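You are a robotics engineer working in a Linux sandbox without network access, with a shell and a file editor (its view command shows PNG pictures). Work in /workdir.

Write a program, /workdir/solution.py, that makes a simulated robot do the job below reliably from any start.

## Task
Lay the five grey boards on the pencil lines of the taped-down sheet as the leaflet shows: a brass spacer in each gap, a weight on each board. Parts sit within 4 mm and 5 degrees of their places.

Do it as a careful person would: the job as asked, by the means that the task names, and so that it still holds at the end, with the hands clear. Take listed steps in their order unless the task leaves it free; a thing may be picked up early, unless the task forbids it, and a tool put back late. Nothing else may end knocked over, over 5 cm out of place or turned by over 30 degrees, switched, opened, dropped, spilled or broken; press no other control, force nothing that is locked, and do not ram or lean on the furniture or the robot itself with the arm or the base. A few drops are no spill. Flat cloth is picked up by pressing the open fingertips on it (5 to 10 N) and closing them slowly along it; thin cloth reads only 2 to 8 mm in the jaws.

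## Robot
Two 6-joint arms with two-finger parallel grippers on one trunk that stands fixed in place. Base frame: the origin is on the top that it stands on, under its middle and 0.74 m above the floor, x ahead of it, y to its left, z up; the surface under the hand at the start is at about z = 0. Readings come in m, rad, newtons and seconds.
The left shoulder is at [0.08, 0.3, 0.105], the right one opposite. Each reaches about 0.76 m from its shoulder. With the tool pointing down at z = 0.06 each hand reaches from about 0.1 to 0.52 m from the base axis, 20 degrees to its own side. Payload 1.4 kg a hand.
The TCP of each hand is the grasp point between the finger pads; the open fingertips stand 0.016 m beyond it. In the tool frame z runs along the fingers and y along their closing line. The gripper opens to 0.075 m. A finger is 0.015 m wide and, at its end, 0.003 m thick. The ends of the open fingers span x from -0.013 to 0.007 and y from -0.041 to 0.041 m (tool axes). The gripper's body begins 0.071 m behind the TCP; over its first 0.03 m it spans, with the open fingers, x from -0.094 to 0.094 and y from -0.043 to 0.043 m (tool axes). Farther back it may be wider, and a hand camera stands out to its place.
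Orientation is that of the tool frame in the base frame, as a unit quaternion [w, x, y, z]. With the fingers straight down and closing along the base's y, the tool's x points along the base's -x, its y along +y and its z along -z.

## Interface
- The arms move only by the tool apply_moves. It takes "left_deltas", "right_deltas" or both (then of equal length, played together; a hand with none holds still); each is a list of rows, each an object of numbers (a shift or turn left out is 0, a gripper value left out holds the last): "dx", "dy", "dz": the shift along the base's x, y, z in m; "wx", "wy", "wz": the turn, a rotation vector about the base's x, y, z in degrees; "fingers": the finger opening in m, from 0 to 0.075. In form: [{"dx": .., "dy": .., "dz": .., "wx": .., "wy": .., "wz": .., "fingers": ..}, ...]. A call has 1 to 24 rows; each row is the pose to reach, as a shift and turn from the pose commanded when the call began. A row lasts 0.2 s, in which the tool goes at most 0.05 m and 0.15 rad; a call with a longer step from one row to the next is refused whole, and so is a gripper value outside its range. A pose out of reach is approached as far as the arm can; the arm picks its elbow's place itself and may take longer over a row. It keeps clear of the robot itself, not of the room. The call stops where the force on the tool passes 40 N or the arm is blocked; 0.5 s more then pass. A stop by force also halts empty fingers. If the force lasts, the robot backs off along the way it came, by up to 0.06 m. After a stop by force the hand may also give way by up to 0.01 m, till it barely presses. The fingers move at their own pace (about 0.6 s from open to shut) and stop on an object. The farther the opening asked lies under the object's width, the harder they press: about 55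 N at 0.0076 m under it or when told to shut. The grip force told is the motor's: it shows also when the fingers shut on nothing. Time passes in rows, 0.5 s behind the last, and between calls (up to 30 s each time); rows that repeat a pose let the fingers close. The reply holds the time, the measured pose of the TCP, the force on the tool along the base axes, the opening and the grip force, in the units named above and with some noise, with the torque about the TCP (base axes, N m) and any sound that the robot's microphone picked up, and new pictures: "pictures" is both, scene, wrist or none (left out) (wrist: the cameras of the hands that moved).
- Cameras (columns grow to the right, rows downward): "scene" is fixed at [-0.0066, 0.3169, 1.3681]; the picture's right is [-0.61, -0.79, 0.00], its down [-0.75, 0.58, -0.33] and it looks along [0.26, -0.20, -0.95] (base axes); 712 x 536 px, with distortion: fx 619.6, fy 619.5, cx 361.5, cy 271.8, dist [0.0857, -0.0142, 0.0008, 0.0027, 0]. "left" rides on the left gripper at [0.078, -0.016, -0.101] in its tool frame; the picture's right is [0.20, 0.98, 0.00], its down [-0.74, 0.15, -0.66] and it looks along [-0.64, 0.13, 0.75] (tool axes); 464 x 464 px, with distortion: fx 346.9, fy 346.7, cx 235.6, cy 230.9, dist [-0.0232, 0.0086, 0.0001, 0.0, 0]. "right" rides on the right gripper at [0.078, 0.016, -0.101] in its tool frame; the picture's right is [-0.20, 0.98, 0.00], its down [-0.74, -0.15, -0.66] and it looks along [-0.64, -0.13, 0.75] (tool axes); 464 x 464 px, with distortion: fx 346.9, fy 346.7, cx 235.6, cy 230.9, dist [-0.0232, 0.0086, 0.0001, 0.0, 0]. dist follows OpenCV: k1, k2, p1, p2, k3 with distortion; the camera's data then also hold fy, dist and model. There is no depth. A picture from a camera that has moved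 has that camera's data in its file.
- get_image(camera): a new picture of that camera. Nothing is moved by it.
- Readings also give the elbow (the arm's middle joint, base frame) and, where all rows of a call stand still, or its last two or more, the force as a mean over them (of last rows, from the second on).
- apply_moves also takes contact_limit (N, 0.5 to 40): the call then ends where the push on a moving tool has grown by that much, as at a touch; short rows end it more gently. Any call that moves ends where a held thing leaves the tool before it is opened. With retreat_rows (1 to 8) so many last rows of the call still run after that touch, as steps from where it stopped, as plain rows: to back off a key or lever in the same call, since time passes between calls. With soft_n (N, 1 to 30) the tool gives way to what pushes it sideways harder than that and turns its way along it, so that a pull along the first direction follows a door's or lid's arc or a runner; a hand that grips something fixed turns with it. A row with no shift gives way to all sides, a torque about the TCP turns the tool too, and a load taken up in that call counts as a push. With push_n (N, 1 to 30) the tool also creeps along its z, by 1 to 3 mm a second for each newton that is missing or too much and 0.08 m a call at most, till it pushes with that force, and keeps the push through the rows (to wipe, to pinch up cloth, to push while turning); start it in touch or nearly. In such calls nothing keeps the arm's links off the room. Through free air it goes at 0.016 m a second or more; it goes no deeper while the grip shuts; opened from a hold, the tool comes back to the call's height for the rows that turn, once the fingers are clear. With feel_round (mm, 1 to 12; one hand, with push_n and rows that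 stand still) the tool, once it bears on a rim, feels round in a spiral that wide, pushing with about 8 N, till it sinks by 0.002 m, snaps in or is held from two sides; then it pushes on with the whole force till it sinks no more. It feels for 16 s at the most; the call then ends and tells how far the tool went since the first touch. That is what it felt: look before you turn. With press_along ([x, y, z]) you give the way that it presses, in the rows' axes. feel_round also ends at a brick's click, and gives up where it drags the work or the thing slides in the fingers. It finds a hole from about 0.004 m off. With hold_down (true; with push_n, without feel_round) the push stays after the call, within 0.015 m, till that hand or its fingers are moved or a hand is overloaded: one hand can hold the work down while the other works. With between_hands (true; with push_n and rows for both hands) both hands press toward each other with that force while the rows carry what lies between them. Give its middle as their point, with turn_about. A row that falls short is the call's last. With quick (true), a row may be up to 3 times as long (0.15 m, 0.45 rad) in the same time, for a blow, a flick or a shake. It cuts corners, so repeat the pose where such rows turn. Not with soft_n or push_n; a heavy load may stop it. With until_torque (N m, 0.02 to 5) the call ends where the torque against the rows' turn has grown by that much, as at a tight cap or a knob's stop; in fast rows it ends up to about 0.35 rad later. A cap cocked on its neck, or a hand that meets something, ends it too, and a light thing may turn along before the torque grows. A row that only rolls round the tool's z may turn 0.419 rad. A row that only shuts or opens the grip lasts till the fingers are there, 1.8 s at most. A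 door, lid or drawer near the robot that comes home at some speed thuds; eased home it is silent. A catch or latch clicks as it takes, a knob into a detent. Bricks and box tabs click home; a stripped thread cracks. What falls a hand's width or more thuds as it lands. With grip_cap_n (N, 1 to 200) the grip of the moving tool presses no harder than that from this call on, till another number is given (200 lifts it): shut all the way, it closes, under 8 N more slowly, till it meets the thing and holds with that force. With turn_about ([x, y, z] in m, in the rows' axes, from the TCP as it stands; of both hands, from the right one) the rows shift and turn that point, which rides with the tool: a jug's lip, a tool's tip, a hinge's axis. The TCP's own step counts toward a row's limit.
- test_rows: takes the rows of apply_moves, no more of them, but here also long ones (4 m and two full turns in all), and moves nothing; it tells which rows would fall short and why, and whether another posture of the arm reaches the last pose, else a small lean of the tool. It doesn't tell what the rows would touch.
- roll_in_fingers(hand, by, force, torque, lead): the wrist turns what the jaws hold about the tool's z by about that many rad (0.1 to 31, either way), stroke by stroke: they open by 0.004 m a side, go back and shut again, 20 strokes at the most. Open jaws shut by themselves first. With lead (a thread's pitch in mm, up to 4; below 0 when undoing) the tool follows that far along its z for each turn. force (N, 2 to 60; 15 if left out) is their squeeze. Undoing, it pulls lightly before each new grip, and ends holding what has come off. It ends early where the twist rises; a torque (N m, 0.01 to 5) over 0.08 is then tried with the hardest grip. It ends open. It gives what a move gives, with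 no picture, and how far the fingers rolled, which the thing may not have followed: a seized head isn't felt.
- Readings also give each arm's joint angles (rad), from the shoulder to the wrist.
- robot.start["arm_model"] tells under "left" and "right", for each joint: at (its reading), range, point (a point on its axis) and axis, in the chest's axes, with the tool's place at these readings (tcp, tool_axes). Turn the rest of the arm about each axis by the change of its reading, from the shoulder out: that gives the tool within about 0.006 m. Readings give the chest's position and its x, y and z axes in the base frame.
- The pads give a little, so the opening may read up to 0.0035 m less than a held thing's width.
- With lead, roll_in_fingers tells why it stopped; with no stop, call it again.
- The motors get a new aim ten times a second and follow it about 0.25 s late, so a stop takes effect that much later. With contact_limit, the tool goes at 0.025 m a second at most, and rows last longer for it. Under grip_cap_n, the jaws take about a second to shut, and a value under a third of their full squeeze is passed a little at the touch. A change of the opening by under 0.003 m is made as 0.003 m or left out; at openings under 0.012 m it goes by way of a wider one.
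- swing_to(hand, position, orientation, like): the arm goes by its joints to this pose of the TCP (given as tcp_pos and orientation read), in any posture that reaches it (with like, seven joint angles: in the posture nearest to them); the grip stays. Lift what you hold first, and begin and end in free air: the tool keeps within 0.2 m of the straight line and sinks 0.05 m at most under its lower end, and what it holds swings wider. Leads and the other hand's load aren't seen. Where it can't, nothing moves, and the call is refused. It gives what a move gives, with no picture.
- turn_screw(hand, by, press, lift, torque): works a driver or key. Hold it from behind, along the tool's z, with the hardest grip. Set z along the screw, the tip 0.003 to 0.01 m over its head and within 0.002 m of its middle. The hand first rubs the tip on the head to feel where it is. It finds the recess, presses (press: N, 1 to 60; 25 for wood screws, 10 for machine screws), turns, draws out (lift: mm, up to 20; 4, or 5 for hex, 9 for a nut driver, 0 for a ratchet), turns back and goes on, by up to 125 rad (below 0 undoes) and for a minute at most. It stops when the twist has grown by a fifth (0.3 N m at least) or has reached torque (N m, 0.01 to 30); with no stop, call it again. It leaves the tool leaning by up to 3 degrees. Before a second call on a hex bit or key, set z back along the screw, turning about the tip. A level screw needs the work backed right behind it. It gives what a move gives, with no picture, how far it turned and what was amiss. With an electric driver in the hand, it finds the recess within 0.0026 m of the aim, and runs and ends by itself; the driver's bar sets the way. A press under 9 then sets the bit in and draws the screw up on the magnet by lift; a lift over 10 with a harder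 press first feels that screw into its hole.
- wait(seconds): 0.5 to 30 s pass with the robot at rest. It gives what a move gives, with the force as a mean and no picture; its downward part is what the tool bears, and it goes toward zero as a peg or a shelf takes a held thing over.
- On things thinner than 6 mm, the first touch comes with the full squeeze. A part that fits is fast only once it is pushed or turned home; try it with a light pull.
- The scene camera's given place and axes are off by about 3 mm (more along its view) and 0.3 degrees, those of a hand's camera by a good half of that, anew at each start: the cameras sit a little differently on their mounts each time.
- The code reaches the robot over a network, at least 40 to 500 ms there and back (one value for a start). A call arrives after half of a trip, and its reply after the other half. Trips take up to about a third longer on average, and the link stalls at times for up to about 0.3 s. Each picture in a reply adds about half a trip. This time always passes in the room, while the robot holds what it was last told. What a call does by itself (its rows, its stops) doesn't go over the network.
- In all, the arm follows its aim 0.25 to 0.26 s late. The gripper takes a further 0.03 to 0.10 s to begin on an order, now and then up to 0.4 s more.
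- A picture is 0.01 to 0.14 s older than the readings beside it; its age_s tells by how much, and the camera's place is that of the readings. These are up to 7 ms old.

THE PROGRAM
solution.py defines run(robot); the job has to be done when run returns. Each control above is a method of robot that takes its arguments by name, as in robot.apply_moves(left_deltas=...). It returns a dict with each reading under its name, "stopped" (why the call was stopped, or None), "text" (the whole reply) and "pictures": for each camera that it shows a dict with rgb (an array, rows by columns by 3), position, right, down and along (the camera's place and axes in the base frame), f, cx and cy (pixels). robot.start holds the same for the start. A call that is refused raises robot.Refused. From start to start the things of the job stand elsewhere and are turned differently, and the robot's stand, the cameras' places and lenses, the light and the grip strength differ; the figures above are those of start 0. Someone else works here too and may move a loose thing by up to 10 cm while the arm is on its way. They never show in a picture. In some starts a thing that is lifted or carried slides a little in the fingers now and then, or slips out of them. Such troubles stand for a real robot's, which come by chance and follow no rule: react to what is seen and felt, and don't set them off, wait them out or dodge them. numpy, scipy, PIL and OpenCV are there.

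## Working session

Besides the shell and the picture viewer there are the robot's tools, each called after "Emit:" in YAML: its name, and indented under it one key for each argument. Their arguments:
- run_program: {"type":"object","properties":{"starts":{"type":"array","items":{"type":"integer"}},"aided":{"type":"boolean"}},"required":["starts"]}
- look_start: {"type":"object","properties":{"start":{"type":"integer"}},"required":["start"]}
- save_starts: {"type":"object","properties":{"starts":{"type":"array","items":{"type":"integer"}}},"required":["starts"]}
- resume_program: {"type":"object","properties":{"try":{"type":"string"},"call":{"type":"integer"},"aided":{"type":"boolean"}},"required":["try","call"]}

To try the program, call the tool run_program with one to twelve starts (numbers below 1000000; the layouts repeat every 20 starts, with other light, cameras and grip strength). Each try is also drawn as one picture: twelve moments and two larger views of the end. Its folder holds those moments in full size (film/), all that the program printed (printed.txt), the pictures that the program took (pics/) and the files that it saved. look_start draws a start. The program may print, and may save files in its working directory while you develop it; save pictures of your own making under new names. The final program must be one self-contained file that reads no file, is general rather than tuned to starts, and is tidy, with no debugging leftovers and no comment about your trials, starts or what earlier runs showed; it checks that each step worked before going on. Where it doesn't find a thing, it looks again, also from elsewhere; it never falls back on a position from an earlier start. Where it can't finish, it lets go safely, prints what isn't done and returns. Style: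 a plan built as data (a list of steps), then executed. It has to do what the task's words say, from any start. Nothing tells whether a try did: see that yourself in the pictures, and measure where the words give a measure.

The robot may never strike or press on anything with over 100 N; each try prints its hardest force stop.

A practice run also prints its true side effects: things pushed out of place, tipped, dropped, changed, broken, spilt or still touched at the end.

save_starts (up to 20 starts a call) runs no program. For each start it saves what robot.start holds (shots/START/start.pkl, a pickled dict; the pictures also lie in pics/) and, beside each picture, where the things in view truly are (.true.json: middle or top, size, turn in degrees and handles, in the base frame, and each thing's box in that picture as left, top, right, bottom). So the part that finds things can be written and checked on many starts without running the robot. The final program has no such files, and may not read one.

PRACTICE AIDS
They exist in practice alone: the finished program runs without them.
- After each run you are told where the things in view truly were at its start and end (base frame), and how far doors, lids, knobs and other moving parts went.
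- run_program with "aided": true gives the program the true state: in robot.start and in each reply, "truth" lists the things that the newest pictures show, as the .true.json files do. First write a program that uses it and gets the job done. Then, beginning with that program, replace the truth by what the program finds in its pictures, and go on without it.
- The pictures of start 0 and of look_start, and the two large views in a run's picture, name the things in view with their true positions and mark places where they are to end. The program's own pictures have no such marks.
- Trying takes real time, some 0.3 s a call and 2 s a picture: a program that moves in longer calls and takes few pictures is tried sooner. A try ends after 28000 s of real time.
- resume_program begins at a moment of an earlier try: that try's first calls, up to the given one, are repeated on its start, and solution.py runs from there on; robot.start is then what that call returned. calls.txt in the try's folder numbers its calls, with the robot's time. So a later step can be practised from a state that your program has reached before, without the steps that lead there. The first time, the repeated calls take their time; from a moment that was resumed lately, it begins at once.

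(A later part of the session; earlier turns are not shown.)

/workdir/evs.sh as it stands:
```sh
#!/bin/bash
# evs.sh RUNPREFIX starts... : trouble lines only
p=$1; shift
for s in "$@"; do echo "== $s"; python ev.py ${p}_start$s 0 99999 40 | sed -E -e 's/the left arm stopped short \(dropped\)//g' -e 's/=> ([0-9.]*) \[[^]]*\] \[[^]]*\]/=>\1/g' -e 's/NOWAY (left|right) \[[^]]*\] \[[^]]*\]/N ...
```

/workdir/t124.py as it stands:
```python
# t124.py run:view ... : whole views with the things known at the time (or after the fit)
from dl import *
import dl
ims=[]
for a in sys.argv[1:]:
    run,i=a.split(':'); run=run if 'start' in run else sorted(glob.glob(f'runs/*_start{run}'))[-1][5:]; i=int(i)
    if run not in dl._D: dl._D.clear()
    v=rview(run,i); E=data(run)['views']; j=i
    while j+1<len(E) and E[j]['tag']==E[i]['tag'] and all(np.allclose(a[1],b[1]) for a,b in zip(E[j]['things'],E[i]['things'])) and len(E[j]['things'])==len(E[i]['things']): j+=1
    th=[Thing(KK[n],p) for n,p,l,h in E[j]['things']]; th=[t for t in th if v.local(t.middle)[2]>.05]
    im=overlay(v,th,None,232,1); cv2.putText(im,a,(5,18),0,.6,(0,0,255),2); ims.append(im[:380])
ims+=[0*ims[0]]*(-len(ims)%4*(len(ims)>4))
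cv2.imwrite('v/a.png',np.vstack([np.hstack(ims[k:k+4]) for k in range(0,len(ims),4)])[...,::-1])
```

Emit:
run_program:
  starts: [201,203,205,206,209,211,213,216]
  aided: true

```text
start 201: the program ran to its end; ended at 1399 s after 577 calls; force stops 0; side effects: none; picture: runs/040_start201/film.png
truly, at the start (base frame, m): grey floor board middle [0.515, -0.2, 0.061], turned 0.0 degrees; long wall board middle [0.471, 0.483, 0.021], turned -89.0 degrees; long wall board middle [0.472, 0.41, 0.021], turned -90.0 degrees; short wall board middle [0.324, 0.492, 0.021], turned -88.0 degrees; short wall board middle [0.32, 0.401, 0.021], turned -73.0 degrees; brass spacer middle [0.644, -0.084, 0.012], turned 133.0 degrees; brass spacer middle [0.233, -0.162, 0.012], turned 80.0 degrees; brass spacer middle [0.351, -0.05, 0.021], turned -109.0 degrees; brass spacer middle [0.201, -0.232, 0.012], turned 51.0 degrees; large iron weight middle [0.168, -0.078, 0.022], turned -25.0 degrees; small iron weight middle [0.589, -0.249, 0.022], turned 68.0 degrees; small iron weight middle [0.325, -0.279, 0.022], turned -2.0 degrees; small iron weight middle [0.184, 0.05, 0.022], turned -151.0 degrees; small iron weight middle [0.421, -0.224, 0.022], turned 63.0 degrees; six-sided bottom board middle [0.33, -0.375, 0.059], turned -180.0 degrees; pressing pad middle [0.465, -0.375, 0.015], turned -90.0 degrees
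truly, at the end (base frame, m): grey floor board middle [0.376, 0.16, 0.013], turned -90.0 degrees; long wall board middle [0.376, 0.073, 0.013], turned -90.0 degrees; long wall board middle [0.376, 0.247, 0.013], turned -90.0 degrees; short wall board middle [0.279, 0.161, 0.013], turned -180.0 degrees; short wall board middle [0.474, 0.161, 0.013], turned 180.0 degrees; brass spacer middle [0.307, 0.16, 0.024], turned -180.0 degrees; brass spacer middle [0.376, 0.218, 0.024], turned 90.0 degrees; brass spacer middle [0.445, 0.162, 0.024], turned 0.0 degrees; brass spacer middle [0.377, 0.101, 0.024], turned 90.0 degrees; large iron weight middle [0.375, 0.16, 0.036], turned -27.0 degrees; small iron weight middle [0.277, 0.16, 0.036], turned 95.0 degrees; small iron weight middle [0.377, 0.25, 0.036], turned 13.0 degrees; small iron weight middle [0.475, 0.161, 0.036], turned -115.0 degrees; small iron weight middle [0.374, 0.072, 0.036], turned 89.0 degrees; small wall board middle [0.31, -0.515, 0.029], turned -90.0 degrees; six-sided bottom board middle [0.33, -0.375, 0.059], turned -180.0 degrees

start 203: the program ran to its end; ended at 1097 s after 543 calls; force stops 0; side effects: none; picture: runs/040_start203/film.png
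truly, at the start (base frame, m): grey floor board middle [0.515, -0.2, 0.061], turned 0.0 degrees; long wall board middle [0.472, 0.49, 0.021], turned -88.0 degrees; long wall board middle [0.472, 0.4, 0.021], turned -92.0 degrees; short wall board middle [0.314, 0.492, 0.021], turned -85.0 degrees; short wall board middle [0.313, 0.405, 0.021], turned -87.0 degrees; brass spacer middle [0.147, -0.164, 0.012], turned 87.0 degrees; brass spacer middle [0.367, -0.034, 0.013], turned -141.0 degrees; brass spacer middle [0.266, -0.148, 0.019], turned 103.0 degrees; brass spacer middle [0.625, -0.176, 0.012], turned 168.0 degrees; small iron weight middle [0.399, -0.266, 0.022], turned -40.0 degrees; small iron weight middle [0.189, -0.11, 0.022], turned -151.0 degrees; small iron weight middle [0.437, -0.118, 0.022], turned 15.0 degrees; six-sided bottom board middle [0.33, -0.375, 0.059], turned -180.0 degrees; pressing pad middle [0.465, -0.375, 0.015], turned -90.0 degrees; small wall board middle [0.382, -0.515, 0.029], turned -90.0 degrees; small wall board middle [0.418, -0.515, 0.029], turned -90.0 degrees
truly, at the end (base frame, m): grey floor board middle [0.375, 0.159, 0.013], turned -90.0 degrees; long wall board middle [0.375, 0.072, 0.013], turned -90.0 degrees; long wall board middle [0.374, 0.247, 0.013], turned -90.0 degrees; short wall board middle [0.278, 0.16, 0.013], turned -180.0 degrees; short wall board middle [0.473, 0.16, 0.013], turned -180.0 degrees; brass spacer middle [0.375, 0.101, 0.024], turned 90.0 degrees; brass spacer middle [0.376, 0.218, 0.024], turned -90.0 degrees; brass spacer middle [0.445, 0.16, 0.024], turned 180.0 degrees; brass spacer middle [0.306, 0.16, 0.024], turned -179.0 degrees; large iron weight middle [0.376, 0.163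, 0.036], turned -76.0 degrees; small iron weight middle [0.376, 0.248, 0.036], turned 72.0 degrees; small iron weight middle [0.374, 0.071, 0.036], turned -16.0 degrees; small iron weight middle [0.476, 0.159, 0.036], turned -89.0 degrees; small iron weight middle [0.275, 0.16, 0.036], turned 44.0 degrees; small wall board middle [0.31, -0.515, 0.029], turned -90.0 degrees; six-sided bottom board middle [0.33, -0.375, 0.059], turned -180.0 degrees

start 205: the program ran to its end; ended at 1289 s after 575 calls; force stops 0; side effects: none; picture: runs/040_start205/film.png
truly, at the start (base frame, m): grey floor board middle [0.515, -0.1, 0.061], turned 0.0 degrees; long wall board middle [0.469, 0.592, 0.021], turned -86.0 degrees; long wall board middle [0.472, 0.498, 0.021], turned -89.0 degrees; short wall board middle [0.324, 0.586, 0.021], turned -89.0 degrees; short wall board middle [0.332, 0.495, 0.021], turned -92.0 degrees; brass spacer middle [0.661, 0.024, 0.012], turned -96.0 degrees; brass spacer middle [0.155, -0.17, 0.012], turned -157.0 degrees; brass spacer middle [0.64, -0.135, 0.012], turned -9.0 degrees; brass spacer middle [0.411, 0.017, 0.012], turned 88.0 degrees; large iron weight middle [0.501, 0.053, 0.022], turned -92.0 degrees; small iron weight middle [0.397, -0.131, 0.022], turned 11.0 degrees; small iron weight middle [0.403, -0.056, 0.022], turned 72.0 degrees; small iron weight middle [0.114, 0.004, 0.022], turned 17.0 degrees; small iron weight middle [0.45, -0.189, 0.022], turned -170.0 degrees; six-sided bottom board middle [0.33, -0.275, 0.059], turned -180.0 degrees; pressing pad middle [0.465, -0.275, 0.015], turned -90.0 degrees
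truly, at the end (base frame, m): grey floor board middle [0.375, 0.261, 0.013], turned -90.0 degrees; long wall board middle [0.375, 0.172, 0.013], turned -90.0 degrees; long wall board middle [0.374, 0.348, 0.013], turned -90.0 degrees; short wall board middle [0.278, 0.259, 0.013], turned 180.0 degrees; short wall board middle [0.473, 0.259, 0.013], turned 0.0 degrees; brass spacer middle [0.307, 0.26, 0.024], turned -180.0 degrees; brass spacer middle [0.375, 0.319, 0.024], turned -90.0 degrees; brass spacer middle [0.374, 0.202, 0.024], turned 90.0 degrees; brass spacer middle [0.445, 0.261, 0.024], turned -180.0 degrees; large iron weight middle [0.375, 0.26, 0.036], turned -89.0 degrees; small iron weight middle [0.375, 0.171, 0.036], turned 19.0 degrees; small iron weight middle [0.475, 0.259, 0.036], turned 111.0 degrees; small iron weight middle [0.375, 0.349, 0.036], turned 59.0 degrees; small iron weight middle [0.277, 0.261, 0.036], turned 170.0 degrees; small wall board middle [0.31, -0.415, 0.029], turned -90.0 degrees; small wall board middle [0.346, -0.415, 0.029], turned -90.0 degrees

start 206: the program ran to its end; ended at 1245 s after 557 calls; force stops 0; side effects: none; picture: runs/040_start206/film.png
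truly, at the start (base frame, m): grey floor board middle [0.365, -0.2, 0.061], turned 0.0 degrees; long wall board middle [0.322, 0.49, 0.021], turned -88.0 degrees; long wall board middle [0.322, 0.4, 0.021], turned -92.0 degrees; short wall board middle [0.172, 0.49, 0.021], turned -91.0 degrees; short wall board middle [0.167, 0.406, 0.021], turned -83.0 degrees; brass spacer middle [0.258, -0.115, 0.012], turned 83.0 degrees; brass spacer middle [0.302, -0.195, 0.012], turned 178.0 degrees; brass spacer middle [-0.03, -0.193, 0.012], turned -155.0 degrees; brass spacer middle [0.417, -0.3, 0.012], turned 19.0 degrees; large iron weight middle [0.522, -0.161, 0.022], turned 145.0 degrees; small iron weight middle [0.303, -0.271, 0.022], turned 32.0 degrees; small iron weight middle [0.276, -0.032, 0.022], turned 95.0 degrees; small iron weight middle [0.396, -0.101, 0.022], turned -77.0 degrees; leaflet middle [0.501, 0.193, 0.133], turned -90.0 degrees; pressing pad middle [0.315, -0.375, 0.015], turned -90.0 degrees; six-sided bottom board middle [0.18, -0.375, 0.059], turned -180.0 degrees
truly, at the end (base frame, m): grey floor board middle [0.226, 0.159, 0.013], turned -90.0 degrees; long wall board middle [0.224, 0.072, 0.013], turned -90.0 degrees; long wall board middle [0.225, 0.247, 0.013], turned -90.0 degrees; short wall board middle [0.323, 0.159, 0.013], turned 0.0 degrees; short wall board middle [0.127, 0.159, 0.013], turned 180.0 degrees; brass spacer middle [0.293, 0.159, 0.024], turned -180.0 degrees; brass spacer middle [0.224, 0.217, 0.024], turned 90.0 degrees; brass spacer middle [0.225, 0.102, 0.024], turned 90.0 degrees; brass spacer middle [0.156, 0.159, 0.024], turned -180.0 degrees; large iron weight middle [0.225, 0.161, 0.036],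 turned -165.0 degrees; small iron weight middle [0.127, 0.162, 0.036], turned -69.0 degrees; small iron weight middle [0.226, 0.07, 0.036], turned 38.0 degrees; small iron weight middle [0.322, 0.16, 0.036], turned 115.0 degrees; small iron weight middle [0.225, 0.249, 0.036], turned -103.0 degrees; small wall board middle [0.16, -0.515, 0.029], turned -90.0 degrees; six-sided bottom board middle [0.18, -0.375, 0.059], turned -180.0 degrees

start 209: the program ran to its end; ended at 1851 s after 743 calls; force stops 0; side effects: none; picture: runs/040_start209/film.png
truly, at the start (base frame, m): grey floor board middle [0.515, -0.3, 0.061], turned 0.0 degrees; long wall board middle [0.471, 0.385, 0.021], turned -90.0 degrees; long wall board middle [0.465, 0.306, 0.021], turned -85.0 degrees; short wall board middle [0.318, 0.394, 0.021], turned -83.0 degrees; short wall board middle [0.327, 0.309, 0.021], turned -90.0 degrees; brass spacer middle [0.583, -0.193, 0.012], turned -108.0 degrees; brass spacer middle [0.661, -0.183, 0.012], turned 162.0 degrees; brass spacer middle [0.206, -0.272, 0.012], turned 49.0 degrees; brass spacer middle [0.349, -0.358, 0.017], turned -162.0 degrees; large iron weight middle [0.403, -0.184, 0.022], turned 11.0 degrees; small iron weight middle [0.375, -0.121, 0.022], turned 153.0 degrees; small iron weight middle [0.148, -0.132, 0.022], turned 82.0 degrees; small iron weight middle [0.453, -0.257, 0.022], turned -52.0 degrees; six-sided bottom board middle [0.33, -0.475, 0.059], turned -180.0 degrees; pressing pad middle [0.465, -0.475, 0.015], turned -90.0 degrees; leaflet middle [0.644, 0.09, 0.133], turned -90.0 degrees
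truly, at the end (base frame, m): grey floor board middle [0.375, 0.059, 0.013], turned -90.0 degrees; long wall board middle [0.375, -0.028, 0.013], turned -90.0 degrees; long wall board middle [0.375, 0.146, 0.013], turned -90.0 degrees; short wall board middle [0.276, 0.061, 0.013], turned -180.0 degrees; short wall board middle [0.473, 0.059, 0.013], turned -180.0 degrees; brass spacer middle [0.374, 0.118, 0.024], turned -89.0 degrees; brass spacer middle [0.306, 0.06, 0.024], turned -180.0 degrees; brass spacer middle [0.376, 0.001, 0.024], turned 90.0 degrees; brass spacer middle [0.444, 0.058, 0.024], turned 0.0 degrees; large iron weight middle [0.376, 0.059, 0.036], turned 22.0 degrees; small iron weight middle [0.474, 0.058, 0.036], turned 156.0 degrees; small iron weight middle [0.375, -0.03, 0.036], turned -39.0 degrees; small iron weight middle [0.374, 0.148, 0.036], turned -5.0 degrees; small iron weight middle [0.277, 0.061, 0.036], turned 35.0 degrees; six-sided bottom board middle [0.33, -0.475, 0.059], turned -180.0 degrees; small wall board middle [0.31, -0.615, 0.029], turned -90.0 degrees

start 211: the program ran to its end; ended at 1194 s after 586 calls; force stops 0; side effects: none; picture: runs/040_start211/film.png
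truly, at the start (base frame, m): grey floor board middle [0.515, -0.1, 0.061], turned 0.0 degrees; long wall board middle [0.476, 0.593, 0.021], turned -91.0 degrees; long wall board middle [0.472, 0.5, 0.021], turned -92.0 degrees; short wall board middle [0.318, 0.585, 0.021], turned -83.0 degrees; short wall board middle [0.312, 0.491, 0.021], turned -90.0 degrees; brass spacer middle [0.337, -0.015, 0.021], turned 35.0 degrees; brass spacer middle [0.179, -0.152, 0.012], turned -105.0 degrees; brass spacer middle [0.439, -0.114, 0.012], turned -178.0 degrees; brass spacer middle [0.401, -0.183, 0.012], turned -90.0 degrees; large iron weight middle [0.426, -0.01, 0.022], turned 66.0 degrees; small iron weight middle [0.234, -0.05, 0.022], turned -173.0 degrees; small iron weight middle [0.433, 0.071, 0.022], turned -10.0 degrees; small iron weight middle [0.649, -0.028, 0.022], turned 133.0 degrees; small iron weight middle [0.537, 0.014, 0.022], turned -41.0 degrees; six-sided bottom board middle [0.33, -0.275, 0.059], turned -180.0 degrees; pressing pad middle [0.465, -0.275, 0.015], turned -90.0 degrees
truly, at the end (base frame, m): grey floor board middle [0.374, 0.258, 0.013], turned -90.0 degrees; long wall board middle [0.373, 0.346, 0.013], turned -90.0 degrees; long wall board middle [0.376, 0.171, 0.013], turned -90.0 degrees; short wall board middle [0.276, 0.259, 0.013], turned 0.0 degrees; short wall board middle [0.473, 0.261, 0.013], turned -179.0 degrees; brass spacer middle [0.375, 0.316, 0.024], turned 90.0 degrees; brass spacer middle [0.445, 0.259, 0.024], turned 0.0 degrees; brass spacer middle [0.375, 0.2, 0.024], turned -90.0 degrees; brass spacer middle [0.304, 0.261, 0.024], turned 0.0 degrees; large iron weight middle [0.374, 0.259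, 0.036], turned 70.0 degrees; small iron weight middle [0.476, 0.259, 0.036], turned -132.0 degrees; small iron weight middle [0.376, 0.349, 0.036], turned -5.0 degrees; small iron weight middle [0.275, 0.261, 0.036], turned 170.0 degrees; small iron weight middle [0.375, 0.171, 0.036], turned -38.0 degrees; small wall board middle [0.31, -0.415, 0.029], turned -90.0 degrees; small wall board middle [0.346, -0.415, 0.029], turned -90.0 degrees

start 213: the program ran to its end; ended at 1715 s after 651 calls; force stops 0; side effects: none; picture: runs/040_start213/film.png
truly, at the start (base frame, m): grey floor board middle [0.515, -0.1, 0.061], turned 0.0 degrees; long wall board middle [0.478, 0.583, 0.021], turned -93.0 degrees; long wall board middle [0.467, 0.503, 0.021], turned -88.0 degrees; short wall board middle [0.33, 0.584, 0.021], turned -94.0 degrees; short wall board middle [0.321, 0.499, 0.021], turned -87.0 degrees; brass spacer middle [0.693, -0.102, 0.012], turned -66.0 degrees; brass spacer middle [0.106, -0.099, 0.012], turned -34.0 degrees; brass spacer middle [0.422, -0.098, 0.012], turned -61.0 degrees; brass spacer middle [0.317, -0.127, 0.021], turned -26.0 degrees; large iron weight middle [0.492, 0.04, 0.022], turned 157.0 degrees; small iron weight middle [0.395, 0.056, 0.022], turned 139.0 degrees; small iron weight middle [0.16, 0.153, 0.022], turned -180.0 degrees; small iron weight middle [0.643, -0.027, 0.022], turned 41.0 degrees; small iron weight middle [0.388, -0.173, 0.022], turned -172.0 degrees; six-sided bottom board middle [0.33, -0.275, 0.059], turned -180.0 degrees; pressing pad middle [0.465, -0.275, 0.015], turned -90.0 degrees
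truly, at the end (base frame, m): grey floor board middle [0.373, 0.26, 0.013], turned -90.0 degrees; long wall board middle [0.376, 0.172, 0.016], turned 90.0 degrees; long wall board middle [0.375, 0.173, 0.013], turned -90.0 degrees; short wall board middle [0.33, 0.584, 0.021], turned -94.0 degrees; short wall board middle [0.321, 0.499, 0.021], turned -87.0 degrees; brass spacer middle [0.693, -0.102, 0.012], turned -66.0 degrees; brass spacer middle [0.106, -0.099, 0.012], turned -34.0 degrees; brass spacer middle [0.422, -0.098, 0.012], turned -61.0 degrees; brass spacer middle [0.317, -0.127, 0.021], turned -26.0 degrees; large iron weight middle [0.375, 0.259, 0.036], turned 152.0 degrees; small iron weight middle [0.395, 0.056, 0.022], turned 139.0 degrees; small iron weight middle [0.16, 0.153, 0.022], turned -180.0 degrees; small iron weight middle [0.643, -0.027, 0.022], turned 41.0 degrees; small iron weight middle [0.388, -0.173, 0.022], turned -172.0 degrees; small wall board middle [0.31, -0.415, 0.029], turned -90.0 degrees; small wall board middle [0.346, -0.415, 0.029], turned -90.0 degrees

start 216: the program ran to its end; ended at 1158 s after 555 calls; force stops 0; side effects: none; picture: runs/040_start216/film.png
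truly, at the start (base frame, m): grey floor board middle [0.418, -0.25, 0.061], turned 0.0 degrees; long wall board middle [0.366, 0.438, 0.021], turned -86.0 degrees; long wall board middle [0.369, 0.352, 0.021], turned -87.0 degrees; short wall board middle [0.218, 0.448, 0.021], turned -93.0 degrees; short wall board middle [0.215, 0.353, 0.021], turned -85.0 degrees; brass spacer middle [0.183, -0.096, 0.021], turned 101.0 degrees; brass spacer middle [0.213, -0.219, 0.021], turned -173.0 degrees; brass spacer middle [0.238, -0.314, 0.012], turned 97.0 degrees; brass spacer middle [0.019, -0.148, 0.012], turned 149.0 degrees; large iron weight middle [0.302, -0.125, 0.022], turned 180.0 degrees; small iron weight middle [0.335, -0.195, 0.022], turned -92.0 degrees; small iron weight middle [0.538, -0.162, 0.022], turned -123.0 degrees; small iron weight middle [0.375, -0.133, 0.022], turned 14.0 degrees; small iron weight middle [0.333, -0.283, 0.022], turned -13.0 degrees; pressing pad middle [0.365, -0.425, 0.015], turned -90.0 degrees; six-sided bottom board middle [0.23, -0.425, 0.059], turned -180.0 degrees
truly, at the end (base frame, m): grey floor board middle [0.274, 0.109, 0.013], turned -90.0 degrees; long wall board middle [0.275, 0.023, 0.013], turned -90.0 degrees; long wall board middle [0.274, 0.196, 0.013], turned -90.0 degrees; short wall board middle [0.177, 0.111, 0.013], turned -180.0 degrees; short wall board middle [0.371, 0.111, 0.013], turned -180.0 degrees; brass spacer middle [0.275, 0.168, 0.024], turned 89.0 degrees; brass spacer middle [0.342, 0.109, 0.024], turned -180.0 degrees; brass spacer middle [0.275, 0.052, 0.024], turned -90.0 degrees; brass spacer middle [0.204, 0.11, 0.024], turned -180.0 degrees; large iron weight middle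 [0.275, 0.11, 0.036], turned -174.0 degrees; small iron weight middle [0.274, 0.199, 0.036], turned -8.0 degrees; small iron weight middle [0.176, 0.111, 0.036], turned -66.0 degrees; small iron weight middle [0.375, 0.109, 0.036], turned 59.0 degrees; small iron weight middle [0.275, 0.021, 0.036], turned -13.0 degrees; six-sided bottom board middle [0.23, -0.425, 0.059], turned -180.0 degrees; small wall board middle [0.21, -0.565, 0.029], turned -90.0 degrees
```

```bash
cd /workdir && export OMP_NUM_THREADS=1; python t74.py 040 2>&1 | head -9; W=300 ./evs.sh 040 201 203 205 206 209 211 216 2>&1 | tail -40; python ev.py 040_start213 0 1000 150 | cut -c1-330 | head -40
```

```text
                fbom    lwem    lwar    lwal    swaf    swan    sspf    sspl    sspr    sspn    swef    swel    swer    swen
040_start201 1.0/1.5 0.0/0.4 1.4/1.4 1.4/1.9 3.2/2.8 1.0/0.8 2.8/2.0 1.0/1.8 2.2/1.5 0.0/1.3 1.4/1.5 2.2/2.1 1.4/1.4 1.0/0.5
040_start203 1.0/1.2 3.2/2.8 2.0/1.9 1.4/1.6 2.0/1.3 1.0/1.0 2.0/1.6 1.0/1.9 1.0/1.0 1.0/0.4 2.2/2.2 1.4/1.0 1.0/0.6 1.0/0.8
040_start205 1.0/1.2 0.0/0.1 2.0/1.9 2.2/2.0 2.2/2.9 1.4/1.3 2.2/2.6 1.0/1.4 1.0/0.9 0.0/0.7 1.4/1.5 0.0/0.6 0.0/0.6 1.4/1.9
040_start206 1.4/1.6 1.0/0.9 2.2/2.0 1.0/0.6 2.2/2.6 2.2/0.4 1.0/0.9 1.4/0.8 0.0/0.7 1.4/1.2 2.0/1.5 0.0/0.0 1.4/2.1 2.2/2.0
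040_start209 1.0/1.4 1.4/1.8 2.0/2.3 0.0/0.9 2.2/2.2 3.2/2.2 2.2/1.6 1.0/0.4 1.4/1.7 1.0/2.0 2.0/1.8 1.4/1.8 1.0/0.7 1.4/1.9
040_start211 2.2/1.6 1.4/1.3 3.2/2.9 2.0/1.6 2.2/1.2 3.2/2.8 2.2/2.5 2.0/1.9 2.0/2.5 3.2/2.6 2.2/2.1 1.0/0.9 0.0/0.4 1.4/1.5
040_start216 1.4/1.3 0.0/0.5 1.0/1.3 1.0/0.8 1.0/1.5 2.2/3.0 1.4/2.1 0.0/0.3 0.0/0.8 3.0/3.1 1.4/1.2 1.0/0.8 0.0/0.2 1.0/0.8
  mean along     0.0     0.1    -0.1    -0.6     0.0    -0.0     0.3     0.0    -0.3    -0.0     0.7     0.3     0.1     0.9
== 201
553 REVIEW stock14 flagged 11 l176(.89,0mm,1°) =>0.45 !All steps are done. END 178 views
== 203
520 REVIEW stock14 flagged 12 l160(.87,1mm,5°) =>0.24 !All steps are done. END 162 views
== 205
560 REVIEW stock14 flagged 10 11 l172(.87,0mm,3°) =>0.67 l174(.91,1mm,2°) =>0.35 !All steps are done. END 176 views
== 206
338 spL: Rc11t28w26 l108(.47,2mm,1°) !the spacer gone stock14
542 REVIEW stock14 flagged !All steps are done. END 168 views
== 209
462 smweF: Lc2t30w18 l143(.88,1mm,3°) w16.8 <474 STOP stopped in row 6 (left hand): the h> !arm stopped short (stopped in row 6 (left hand): the held thi stock12
670 smweN: Rc62t36w18 l205(.19,3mm,1°) !the small weight gone stock14 l211(.88,0mm,1°) =>0.40 l213(.88,0mm,2°) =>0.15 l215(.91,0mm,7°) =>0.44
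722 REVIEW stock14 flagged 11 l228(.88,0mm,0°) =>0.14 !All steps are done. END 230 views
== 211
192 lowaR: Lc15t20w50 l71(.70,3mm,0°) w49.2 p73(.70,1mm,1°) p74(.61,1mm,1°) put l75(.78,1mm,1°) =>0.73 stock14 !fallen long wall [484.4 593.7 21.3] t0
573 REVIEW stock14 flagged 10 l184(.87,0mm,1°) =>0.56 !All steps are done. END 186 views
== 216
539 REVIEW stock14 flagged 13 l162(.83,1mm,7°) =>0.73 !All steps are done. END 164 views
 stock15
107 flboM: Rc10t30w2 l48(.93,2mm,1°) w2.0 put l50(.84,8mm,4°) => 1.91 [5.0 5.7 0.2] [-0.1 -0.2 -4.3]
136 flboM: l52(.81,0mm,0°) pushL[010]t0 l54(.86,3mm,0°) => 2.16 [6.7 -5.4 0.1] [0.1 0.3 0.1]
154 flboM: l56(.74,0mm,0°) pushL[0-10]t0 l58(.81,2mm,1°) => 1.73 [6.6 2.0 0.1] [-0.4 0.2 -0.4]
171 flboM: l60(.80,0mm,0°) pushL[100]t20 l62(.80,2mm,1°) => 0.80 [-2.2 2.3 0.1] [-0.4 0.4 0.2]
188 flboM: l64(.80,1mm,0°) pushL[010]t14 l66(.85,0mm,1°) => 0.47 [-1.9 -0.2 0.1] [-0.2 1.0 -0.0]
204 laweM: Lc3t30w18 l68(.91,1mm,2°) w17.0 p70(.87,1mm,1°) p71(.87,0mm,0°) put l72(.88,1mm,1°) => 0.17 [0.2 -0.7 0.2] [0.0 0.3 1.0]
226 lowaR: Lc13t20w50 l74(.93,1mm,0°) w49.5 <236 STOP stopped in row 7 (left hand): the held thing left the tool; the commanded pose is now the measured one stopped in row 7 (left hand): the held thi> !the left arm stopped short (stopped in row 7 (left hand): the held thi stock15 !PRINT fallen long wall [503.9 523.5 25.5] t0
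247 lowaR: Lc23t10w50 l80(.90,1mm,0°) w49.5 p82(.48,1mm,1°) p83(.45,0mm,0°) put l84(.48,2mm,0°) !the long wall is not where it was thought to be stock15 !PRINT fallen long wall [503.9 523.5 25.5] t0
285 lowaR: Lc18t10w50 l91(.81,1mm,0°) w49.5 p93(.61,0mm,0°) p94(.81,0mm,0°) put l95(.88,1mm,0°) => 0.40 [-0.9 -0.4 0.8] [0.3 0.1 0.2]
308 lowaL: Lc17t40w50 l97(.05,7mm,15°) !the long wall is not where it was thought to be stock14 stock14 stock14 stock13 !no long wall was found stock13 stock13 stock13 stock14 !no long wall was found !too many tries to lay long wall (left). !lay floor board (middle), lay large weight (middle), lay long wall (ri END 248 views
```

```bash
cd /workdir && export OMP_NUM_THREADS=1 && awk '($1>=226 && $1<=330)||/stock/' runs/040_start213/events.txt | cut -c1-150 | head -50; python t124.py 040_start213:80 040_start213:82 040_start213:84 040_start213:85 040_start213:87 040_start213:91 040_start213:95 040_start213:97
```

```text
  107    264 stock 48 fbo fbo lwa lwa lwe ssp ssp ssp ssp swa swa swe swe swe swe
  226    563   fit locate large weight [72, 73] 0.88 [0.2 -0.7 0.2] [0.0 0.3 1.0]
  226    563   => fault 0.17 [0.2 -0.7 0.2] [0.0 0.3 1.0]
  226    563 ADVANCE long wall (right)
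  226    563 MOVE long wall [476.5 581.2 22.8] left cost 13 tilt 20 w 0.05 final
  230    570   fit locate long wall [74, 75] 0.93 [0.3 1.4 -0.2] [-0.2 0.0 -0.1]
  235    584   picked, width 0.0495
  236    587 STOP stopped in row 7 (left hand): the held thing left the tool; the commanded pose is now the measured one stopped in row 7 (left hand):
  236    587 PRINT lay long wall (right): the left arm stopped short (stopped in row 7 (left hand): the held thing left the tool; the commanded pose i
  247    607 stock 80 fbo fbo lwa lwa lwe ssp ssp ssp ssp swa swa swe swe swe swe
  247    607 PRINT fallen long wall [503.9 523.5 25.5] t0
  247    607 ADVANCE long wall (right)
  247    607 MOVE long wall [465.5 500.7 22.8] left cost 23 tilt 10 w 0.05 final
  251    618   fit locate long wall [80, 81] 0.90 [0.2 0.5 -0.3] [0.0 -0.1 0.1]
  256    631   picked, width 0.0495
  258    637   fit put long wall [82] 0.48 [0.6 0.3 0.9] [-0.3 0.6 -0.1]
  260    642   fit put long wall [83] 0.45 [0.5 -0.0 -0.0] [-0.1 -0.3 0.1]
  264    650   put
  268    660   fit locate long wall [84, 85] 0.48 [0.8 -1.6 0.1] [0.1 0.2 -0.2]
  268    660 PRINT lay long wall (right): the long wall is not where it was thought to be
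  285    695 stock 91 fbo fbo lwa lwa lwe ssp ssp ssp ssp swa swa swe swe swe swe
  285    695 PRINT fallen long wall [503.9 523.5 25.5] t0
  285    695 ADVANCE long wall (right)
  285    695 MOVE long wall [387.2 179.8 15.5] left cost 18 tilt 10 w 0.05 final
  291    715   fit locate long wall [91, 92] 0.81 [-0.5 -0.1 0.1] [0.0 -0.2 -0.1]
  296    729   picked, width 0.0495
  298    732   fit put long wall [93] 0.61 [0.1 0.2 0.0] [-0.2 0.1 0.4]
  300    736   fit put long wall [94] 0.81 [0.1 0.0 -0.2] [-0.0 0.0 -0.0]
  304    745   put
  308    754   fit locate long wall [95, 96] 0.88 [0.9 0.4 0.8] [-0.3 -0.1 0.2]
  308    754   => fault 0.40 [-0.9 -0.4 0.8] [0.3 0.1 0.2]
  308    754 ADVANCE long wall (left)
  308    754 MOVE long wall [503.9 523.5 25.5] left cost 17 tilt 40 w 0.05 final
  312    762   fit locate long wall [97, 98] 0.05 [-1.2 -5.9 -2.5] [3.5 9.2 -11.0]
  312    762 PRINT lay long wall (left): the long wall is not where it was thought to be
  327    786 stock 104 fbo fbo lwa lwe ssp ssp ssp ssp swa swa swe swe swe swe
  335    805 stock 108 fbo fbo lwa lwe ssp ssp ssp ssp swa swa swe swe swe swe
  389    954 stock 132 fbo fbo lwa lwe ssp ssp ssp ssp swa swa swe swe swe swe
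  479   1195 stock 173 fbo lwa lwe ssp ssp ssp ssp swa swa swe swe swe swe
  491   1246 stock 177 fbo lwa lwe ssp ssp ssp ssp swa swa swe swe swe swe
  502   1273 stock 182 fbo lwa lwe ssp ssp ssp ssp swa swa swe swe swe swe
  556   1423 stock 206 fbo lwa lwe ssp ssp ssp ssp swa swa swe swe swe swe
  650   1687 stock 248 fbo fbo lwa lwe ssp ssp ssp ssp swa swa swe swe swe swe
```

```bash
cd /workdir && sed -n 1,39p src/p5_things.py; sed -n 91,460p src/p5_things.py
```

```text
# ---------------------------------------------------------------- the things

@dataclass(eq=False)
class Kind:
    """A sort of thing: its shape, and the poses in which it may rest over a spot of the table."""
    name: str
    solids: list
    mass: float
    rests: list
    symmetries: np.ndarray

    @property
    def stuff(self):
        return self.solids[0].stuff

    @cached_property
    def core(self):
        """Points well inside the parts that are made of the thing's main stuff."""
        shares = grid(*[np.linspace(-0.4, 0.4, n) for n in (4, 3, 2)])
        return np.vstack([
            shares * solid.size * ([0.75, 0.75, 1] if solid.round else 1) + solid.corners.mean(0)
            for solid in self.solids if solid.stuff == self.stuff])


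@dataclass(eq=False)
class Thing:
    """`measured`: seen closely since it was last touched; `laid`: and found to lie well.

    A wall that has `fallen` may lean on anything or lie on other boards.
    """
    kind: Kind
    pose: np.ndarray
    fallen: bool = False
    laid: bool = False
    measured: bool = False

    @property
    def middle(self):
        return carried(self.pose, self.kind.core.mean(0))


def by_face(kind, frame):
    """Whether a thing is known by one face alone: lying boards are, as their rims are dim."""
    return kind.stuff == "card" and abs(frame[2, 2]) > 0.3


def outline(view, kind, frame, spacing=5.0):
    """Points on a thing's outline in a view: for each stuff the points and outward normals."""
    rims, found = [], {}
    for solid in kind.solids:
        corners = solid.kernel
        if by_face(kind, frame):
            corners = corners[4:] if (view.place - frame[:3, 3]) @ frame[:3, 2] > 0 else corners[:4]
        corners = carried(frame, corners)
        pixels = view.project(corners)
        order = cv2.convexHull(pixels.astype(np.float32), returnPoints=False).ravel()
        order = np.r_[order, order[0]]
        sides = np.diff(pixels[order], axis=0)
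        rims.append((solid, corners[order], pixels[order], unit(sides)[:, ::-1] * [1, -1],
                     np.r_[0, np.cumsum(length(sides))]))
    lowest = HOLDER_HEIGHT if kind is FLOOR and not by_face(kind, frame) else -np.inf
    for solid, corners, pixels, normals, run in (rim for rim in rims if rim[0].stuff):
        stations = np.linspace(0, run[-1], int(np.clip(run[-1] / spacing, 16, 90)), endpoint=False)
        stations += stations[1] / 2
        normals = normals[np.clip(np.searchsorted(run, stations) - 1, 0, len(normals) - 1)]
        points = np.stack([np.interp(stations, run, column) for column in corners.T], -1)
        points += solid.bevel * normals @ view.camera[:3, :2].T
        spots, shown = view.project(points), points[:, 2] > lowest
        for other, _, rim, outward, _ in rims:
            if other is not solid and other.stuff != "iron":
                beyond = ((spots[:, None] - rim[:-1]) * outward).sum(-1).max(1)
                shown &= beyond > view.pixels_for(other.bevel, frame[:3, 3]) - 0.1
        found.setdefault(solid.stuff, []).append(np.c_[points, normals][shown])
    return {stuff: np.vstack(rows) for stuff, rows in found.items()}


def seek_edges(view, stuff, pixels, normals, reach, innermost):
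    """How far out along the normals a stuff ends, whether it does, and where that can be seen."""
    offsets = np.arange(-reach - 4, reach + 4.1, 0.5 if reach < 5 else 1.0)
    scan = pixels[:, None] + offsets[:, None] * normals[:, None]
    span, rows = round(3 / (offsets[1] - offsets[0])), np.arange(len(pixels))
    free = ndimage.minimum_filter1d(view.on(view.free, scan), span + 1, axis=1)
    inside = np.cumsum(view.on(view.stuff[stuff], scan), axis=1) / span
    fall = np.zeros(inside.shape)
    fall[:, span:-span] = 2 * inside[:, span:-span] - inside[:, :-2 * span] - inside[:, 2 * span:]
    best = (fall * free - 0.4 * np.abs(offsets) / (reach + 4)).argmax(1)
    found, seen = (fall * free)[rows, best] > 0.45, free[:, len(offsets) // 2]
    if reach >= 5:
        return offsets[best] + 0.5, found, seen
    along = normals[:, None, ::-1] * [1, -1]
    colours = np.mean([sample(view.smooth, scan + k * along) for k in (-1.2, 0, 1.2)], axis=0)
    change = length(ndimage.gaussian_filter1d(colours, 1.2, axis=1, order=1, mode="nearest"))
    change *= np.abs(offsets - offsets[best, None]) < (5 if innermost else 3)
    if innermost:
        crest = (change >= ndimage.maximum_filter1d(change, 3, axis=1)) & (change > 0.013)
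        best, found = crest.argmax(1), found & crest.any(1)
    else:
        best = change.argmax(1)
    best = np.clip(best, 1, len(offsets) - 2)
    before, top, after = (change[rows, best + k] for k in (-1, 0, 1))
    fine = np.clip(0.5 * (after - before) / (2 * top - before - after + 1e-9), -1, 1)
    return offsets[best] + 0.5 * fine, found, seen


def outline_misses(view, kind, frame, reach, pivot):
    """For a thing's outline in a view: slopes, misses in pixels, found and seen."""
    parts = []
    for stuff, rows in outline(view, kind, frame).items():
        points, normals = rows[:, :3], rows[:, 3:]
        edges = seek_edges(view, stuff, view.project(points), normals, reach, by_face(kind, frame))
        parts.append((view.slopes(points, normals, pivot), *edges))
    return [np.concatenate(column) for column in zip(*parts)]


def trusted(misses, found, reach):
    """Weights for misses that were sought so many pixels far; large ones count little."""
    scale = max(0.4 * reach, 0.8)
    return found / (1 + (misses / scale) ** 2) ** 2 / scale ** 2 / 2


def fit(thing, views, spread, reach=0.012, pivot=None):
    """Where a thing's outline fits views best, and the share of it that they bear out.

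    It is sought up to `reach` away, and each view may be shifted by about its doubt.
    """
    start = shift(thing.pose[:3, 3] if pivot is None else pivot)
    body = inverse(start) @ thing.pose

    def misses_in(frame, radius, offsets):
        for view, offset in zip(views, np.reshape(offsets, (-1, 3))):
            pixels, moved = max(view.pixels_for(radius, frame[:3, 3]), 2.0), shift(offset) @ frame
            misses = outline_misses(view, thing.kind, moved @ body, round(pixels), moved[:3, 3])
            yield pixels, *misses

    def measure(frame, radius, *offsets):
        parts = []
        for own, result in zip(np.eye(len(views)), misses_in(frame, radius, offsets)):
            pixels, slopes, misses, found, _ = result
            parts.append((np.hstack([slopes, np.kron(own, slopes[:, 3:])]), misses,
                          trusted(misses, found, pixels)))
        return [np.concatenate(column) for column in zip(*parts)]

    radii = [reach * share for share in (1, 1, 0.7, 0.5, 0.3, 0.2, 0.1)] + [0, 0]
    doubts = np.repeat([view.doubt for view in views], 3)
    frame, offsets = refine(start, measure, np.r_[spread, doubts], radii)
    borne, in_sight = 0, 0.1
    for view, (_, _, misses, found, seen) in zip(views, misses_in(frame, 0, offsets)):
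        scale = 0.9 + view.pixels_for(0.5 * MM, frame[:3, 3])
        borne += (found * seen * np.exp(-(misses / scale) ** 2 / 2)).mean()
        in_sight += seen.mean()
    return frame @ body, borne / in_sight


def rest_spread(thing, height=0.004):
    """How far a thing that was roughly found may be turned and shifted."""
    tilt = 0.3 if thing.kind is SPACER or thing.fallen else 0.03
    return np.array([tilt, tilt, 0.3, 0.02, 0.02, 0.008 if thing.fallen else height])


def unblocked(room, views, thing):
    """The views without what covers a thing, or would merge with it from behind."""
    def hinders(view, other):
        if other.flat or thing.flat:
            return not other.flat
        nearer = length(other.middle - view.place) < length(thing.middle - view.place)
        return nearer or other.kind.stuff in [solid.stuff for solid in thing.kind.solids]

    others = [other for other in room.things if other is not thing]
    return [view.past([other for other in others if hinders(view, other)]) for view in views]


def best_views(room, views, thing, count=3):
    """The nearest views that show most of a thing."""
    core = carried(thing.pose, thing.kind.core)
    views = unblocked(room, [view for view in views if view.shows(core).mean() > 0.4], thing)
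    views.sort(key=lambda view: -view.shows(core).mean() / length(view.place - thing.middle))
    return [view for view in views[:count] if view.shows(core).mean() > 0.4]


def covered(views, kind, points):
    """The share of some points on which a view shows a kind's stuff, summed over views."""
    return sum(view.shows(points, view.stuff[kind.stuff]).mean(-1) for view in views)


def lacking(kind, things):
    return sum(thing.kind is kind for thing in things) < NUMBERS[kind]


def likest(family, frame, views, others):
    """The thing of a family that fits best about a pose, and how well.

    In doubt it is of a kind that the other things lack, and else a wall is short.
    """
    tries = []
    for kind in family:
        thing = Thing(kind, frame)
        thing.pose, borne = fit(thing, views, rest_spread(thing))
        favour = 0.15 * lacking(kind, others) - 0.05 * (kind is LONG_WALL)
        tries.append((borne + favour, thing, borne))
    return max(tries, key=lambda entry: entry[0])[1:]


def identify(room, family, spot, views):
    """The thing of a family that best explains the views near a spot, and how well it does."""
    span = 0.012 if family[0].stuff != "card" else 0.036
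    base = spot * [1, 1, 0] + room.ground(spot) * Z
    shifts = pose(place=base + grid(*[np.linspace(-span, span, 7)] * 2, [0]))
    yaws = pose(about(Z, np.arange(0, 360, 15) * DEG))
    tries = []
    for kind in family:
        rests = kind.rests[1:] if kind.stuff == "card" and base[2] else kind.rests
        for rank, rest in enumerate(rests):
            turns = yaws[:1 if kind.solids[0].round else 12] if rest[2, 2] > 0.999 else yaws
            frames = shifts[:, None] @ turns @ rest
            shares = covered(views, kind, carried(frames, kind.core))
            shares -= length(frames[..., :2, 3] - spot[:2])
            if kind.stuff == "card":
                shares -= 0.7 * covered(views, kind, carried(frames, 1.5 * kind.core))
            for column in np.argsort(-shares.max(0))[:2]:
                guess = Thing(kind, frames[shares[:, column].argmax(), column])
                frame, borne = fit(guess, views, rest_spread(guess))
                tries.append((frame, borne - 0.03 * (rank > 0)))
    return likest(family, max(tries, key=lambda entry: entry[1])[0], views, room.things)


def identify_fallen(room, family, spot, views):
    """Likewise for a wall that lies anyhow; it has to explain card that nothing known explains."""
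    bare = [view.past(room.things) for view in views]
    places = spot * [1, 1, 0] + grid(*[np.linspace(-0.066, 0.066, 12)] * 2, [0])
    grounds = np.unique(room.ground(places))
    yaws, tries = pose(about(Z, np.arange(0, 360, 15) * DEG)), []
    for kind, (lean, height), ground in itertools.product(family, WALL_LEANS, grounds):
        rest = resting(kind.solids, turn(lean), ground + height)
        frames = shift(places)[:, None] @ yaws[:24 if lean.any() else 12] @ rest
        cores = carried(frames, kind.core)
        shares = (covered(views, kind, cores) + covered(bare, kind, cores)
                  - covered(bare, kind, carried(frames, 1.5 * kind.core)))
        for column in np.argsort(-shares.max(0))[:2]:
            guess = Thing(kind, frames[shares[:, column].argmax(), column], fallen=True)
            guess.pose, borne = fit(guess, views, rest_spread(guess))
            new = covered(bare, kind, carried(guess.pose, kind.core)) > 0.15 * len(views)
            tries.append((guess, borne * new - 0.15 / len(views)))
    return max(tries, key=lambda entry: entry[1])


def detect(room, family, views, spots, method=identify):
    """Add to the room the things of a family that views show near some spots."""
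    kind = family[0]
    xs, ys = (np.arange(column.min() - 0.04, column.max() + 0.04, 0.004) for column in spots.T[:2])
    points = grid(xs, ys, [0]).reshape(len(xs), len(ys), 3)
    wanted = KDTree(spots).query(points)[0] < 0.045
    points[..., 2] = room.ground(points) + carried(kind.rests[0], kind.core.mean(0))[2]
    votes, voters = np.zeros(points.shape[:2]), np.full(points.shape[:2], 3.0)
    for view in views:
        view = view.past([thing for thing in room.things
                          if thing.kind.stuff == kind.stuff or not thing.flat])
        pixels = view.project(points)
        say = view.on(view.free, pixels) / length(points - view.place) ** 2
        votes += say * view.on(view.stuff[kind.stuff], pixels)
        voters += say
    votes = wanted * ndimage.gaussian_filter(votes / voters, 3 if kind.stuff == "card" else 1.2)
    for _ in range(16):
        peak = np.unravel_index(votes.argmax(), votes.shape)
        if votes[peak] < 0.3:
            break
        spot = points[peak]
        votes[length(points - spot) < (0.045 if kind.stuff == "card" else 0.022)] = 0
        near = [view for view in views if view.shows(spot, view.stuff[kind.stuff])]
        near = best_views(room, near, Thing(kind, shift(spot * [1, 1, 0]) @ kind.rests[0]))
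        if not near:
            continue
        thing, borne = method(room, family, spot, near)
        if borne < (0.6 if kind.stuff == "card" else 0.52):
            continue
        near = best_views(room, views, thing) or near
        if fit(thing, near, rest_spread(thing))[1] > 0.35 and admit(room, thing):
            for solid in thing.kind.solids:
                votes[solid.distance(carried(inverse(thing.pose), points)) < 0.012] = 0


def detect_at_places(room, views, least):
    """Add to the room the things that lie near their places, if views bear them out so well."""
    for guess in reversed(room.places):
        taken = any(overlap(guess, thing) > 0.3 for thing in room.things)
        if not taken and (near := best_views(room, views, guess)):
            frame, borne = fit(guess, near, rest_spread(guess, 0.002) / 2)
            if borne > least and covered(near, guess.kind, carried(frame, guess.kind.core)) > 0.3:
                admit(room, Thing(guess.kind, frame))


def detect_floor(room, views, spots):
    """Seek the floor board on the sheet; this comes first, for its halves look like walls."""
    on_sheet = [thing for thing in room.things if room.ground(thing.middle)]
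    if room.ground(spots).any() and lacking(FLOOR, on_sheet):
        doubtful = [thing for thing in on_sheet if thing.kind in WALLS and not thing.laid]
        room.things = [thing for thing in room.things if thing not in doubtful]
        detect(room, [FLOOR], views, spots[room.ground(spots) > 0])


def overlap(thing, other):
    """The share of a thing that lies in another one, or close by it if they are of one stuff."""
    core = carried(inverse(other.pose) @ thing.pose, thing.kind.core)
    away = np.min([solid.distance(core) for solid in other.kind.solids], axis=0)
    return (away < (0.008 if thing.kind.stuff == other.kind.stuff else 0)).mean()


def admit(room, thing):
    """Add a thing to the room if it can be where it seems to be; tells whether it can.

    A fallen wall may lie on other boards. A loose one that it wholly covers is that wall itself.
    """
    x, y, _ = carried(inverse(room.sheet), thing.middle)
    rivals = [other for other in room.things if not thing.fallen or other.kind.stuff != "card"]
    beyond = x < TABLE_NEAR or y > TABLE_LEFT - 0.02
    if beyond or any(overlap(thing, other) > 0.3 for other in rivals):
        return False
    room.things = [other for other in room.things if other.laid or overlap(other, thing) < 0.9]
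    room.things.append(thing)
    return True


def take_stock(room, views, spots):
    """Bring the room's things up to date with views of the region round some spots.

    A laid part that seems to have moved is only marked, to be measured closely.
    """
    for thing in list(room.things):
        near, others = best_views(room, views, thing), set(room.things) - {thing}
        if not near or length(spots - thing.middle * [1, 1, 0]).min() > 0.04:
            continue
        frame, borne = fit(thing, near, rest_spread(thing, 0.002) / 2, 0.008)
        if thing.laid:
            corners = thing.kind.solids[0].corners * (not thing.kind.solids[0].round)
            moved = length((carried(frame, corners) - carried(thing.pose, corners))[:, :2]).max()
            thing.laid = thing.measured = borne > 0.45 and moved < 1.8 * MM
        elif borne < 0.5 or (thing.kind in WALLS
                             and likest(WALLS, frame, near, others)[0].kind is not thing.kind):
            room.things.remove(thing)
        else:
            thing.pose, thing.measured = frame, False
    detect_at_places(room, views, 0.65)
    detect_floor(room, views, spots)
    for family in 2 * FAMILIES:  # what is found at first explains what hides the rest
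        detect(room, family, views, spots)
    detect_at_places(room, views, 0.52)
    if missing := [kind for kind in WALLS if lacking(kind, room.things)]:
        detect(room, missing, views, spots, identify_fallen)
    for thing in room.things:
        local = carried(inverse(thing.pose), room.unseen)
        room.clear_away(thing.kind.solids[0].distance(local) < 0.035)
    for view in views:
        carve(room, view)


def carve(room, view):
    """Mark as free the space through which a view shows the table or something low on it."""
    parts = view.stuff["wood"] | view.stuff["brass"] | view.stuff["iron"]
    parts = ndimage.binary_dilation(parts, iterations=3)
    hulls = [hull for thing in room.things for hull in thing.hulls() if hull[:, 2].max() < 0.06]
    low = view.stuff["table"] | parts | view.shadow(room.mat + hulls, 4)
    low = (cv2.medianBlur(low.astype(np.uint8), 3) > 0) & view.free
    cells = room.unseen
    inside = view.on(ndimage.distance_transform_edt(low), view.project(cells))
    room.clear_away(inside > view.pixels_for(0.005 + view.doubt, cells))
```

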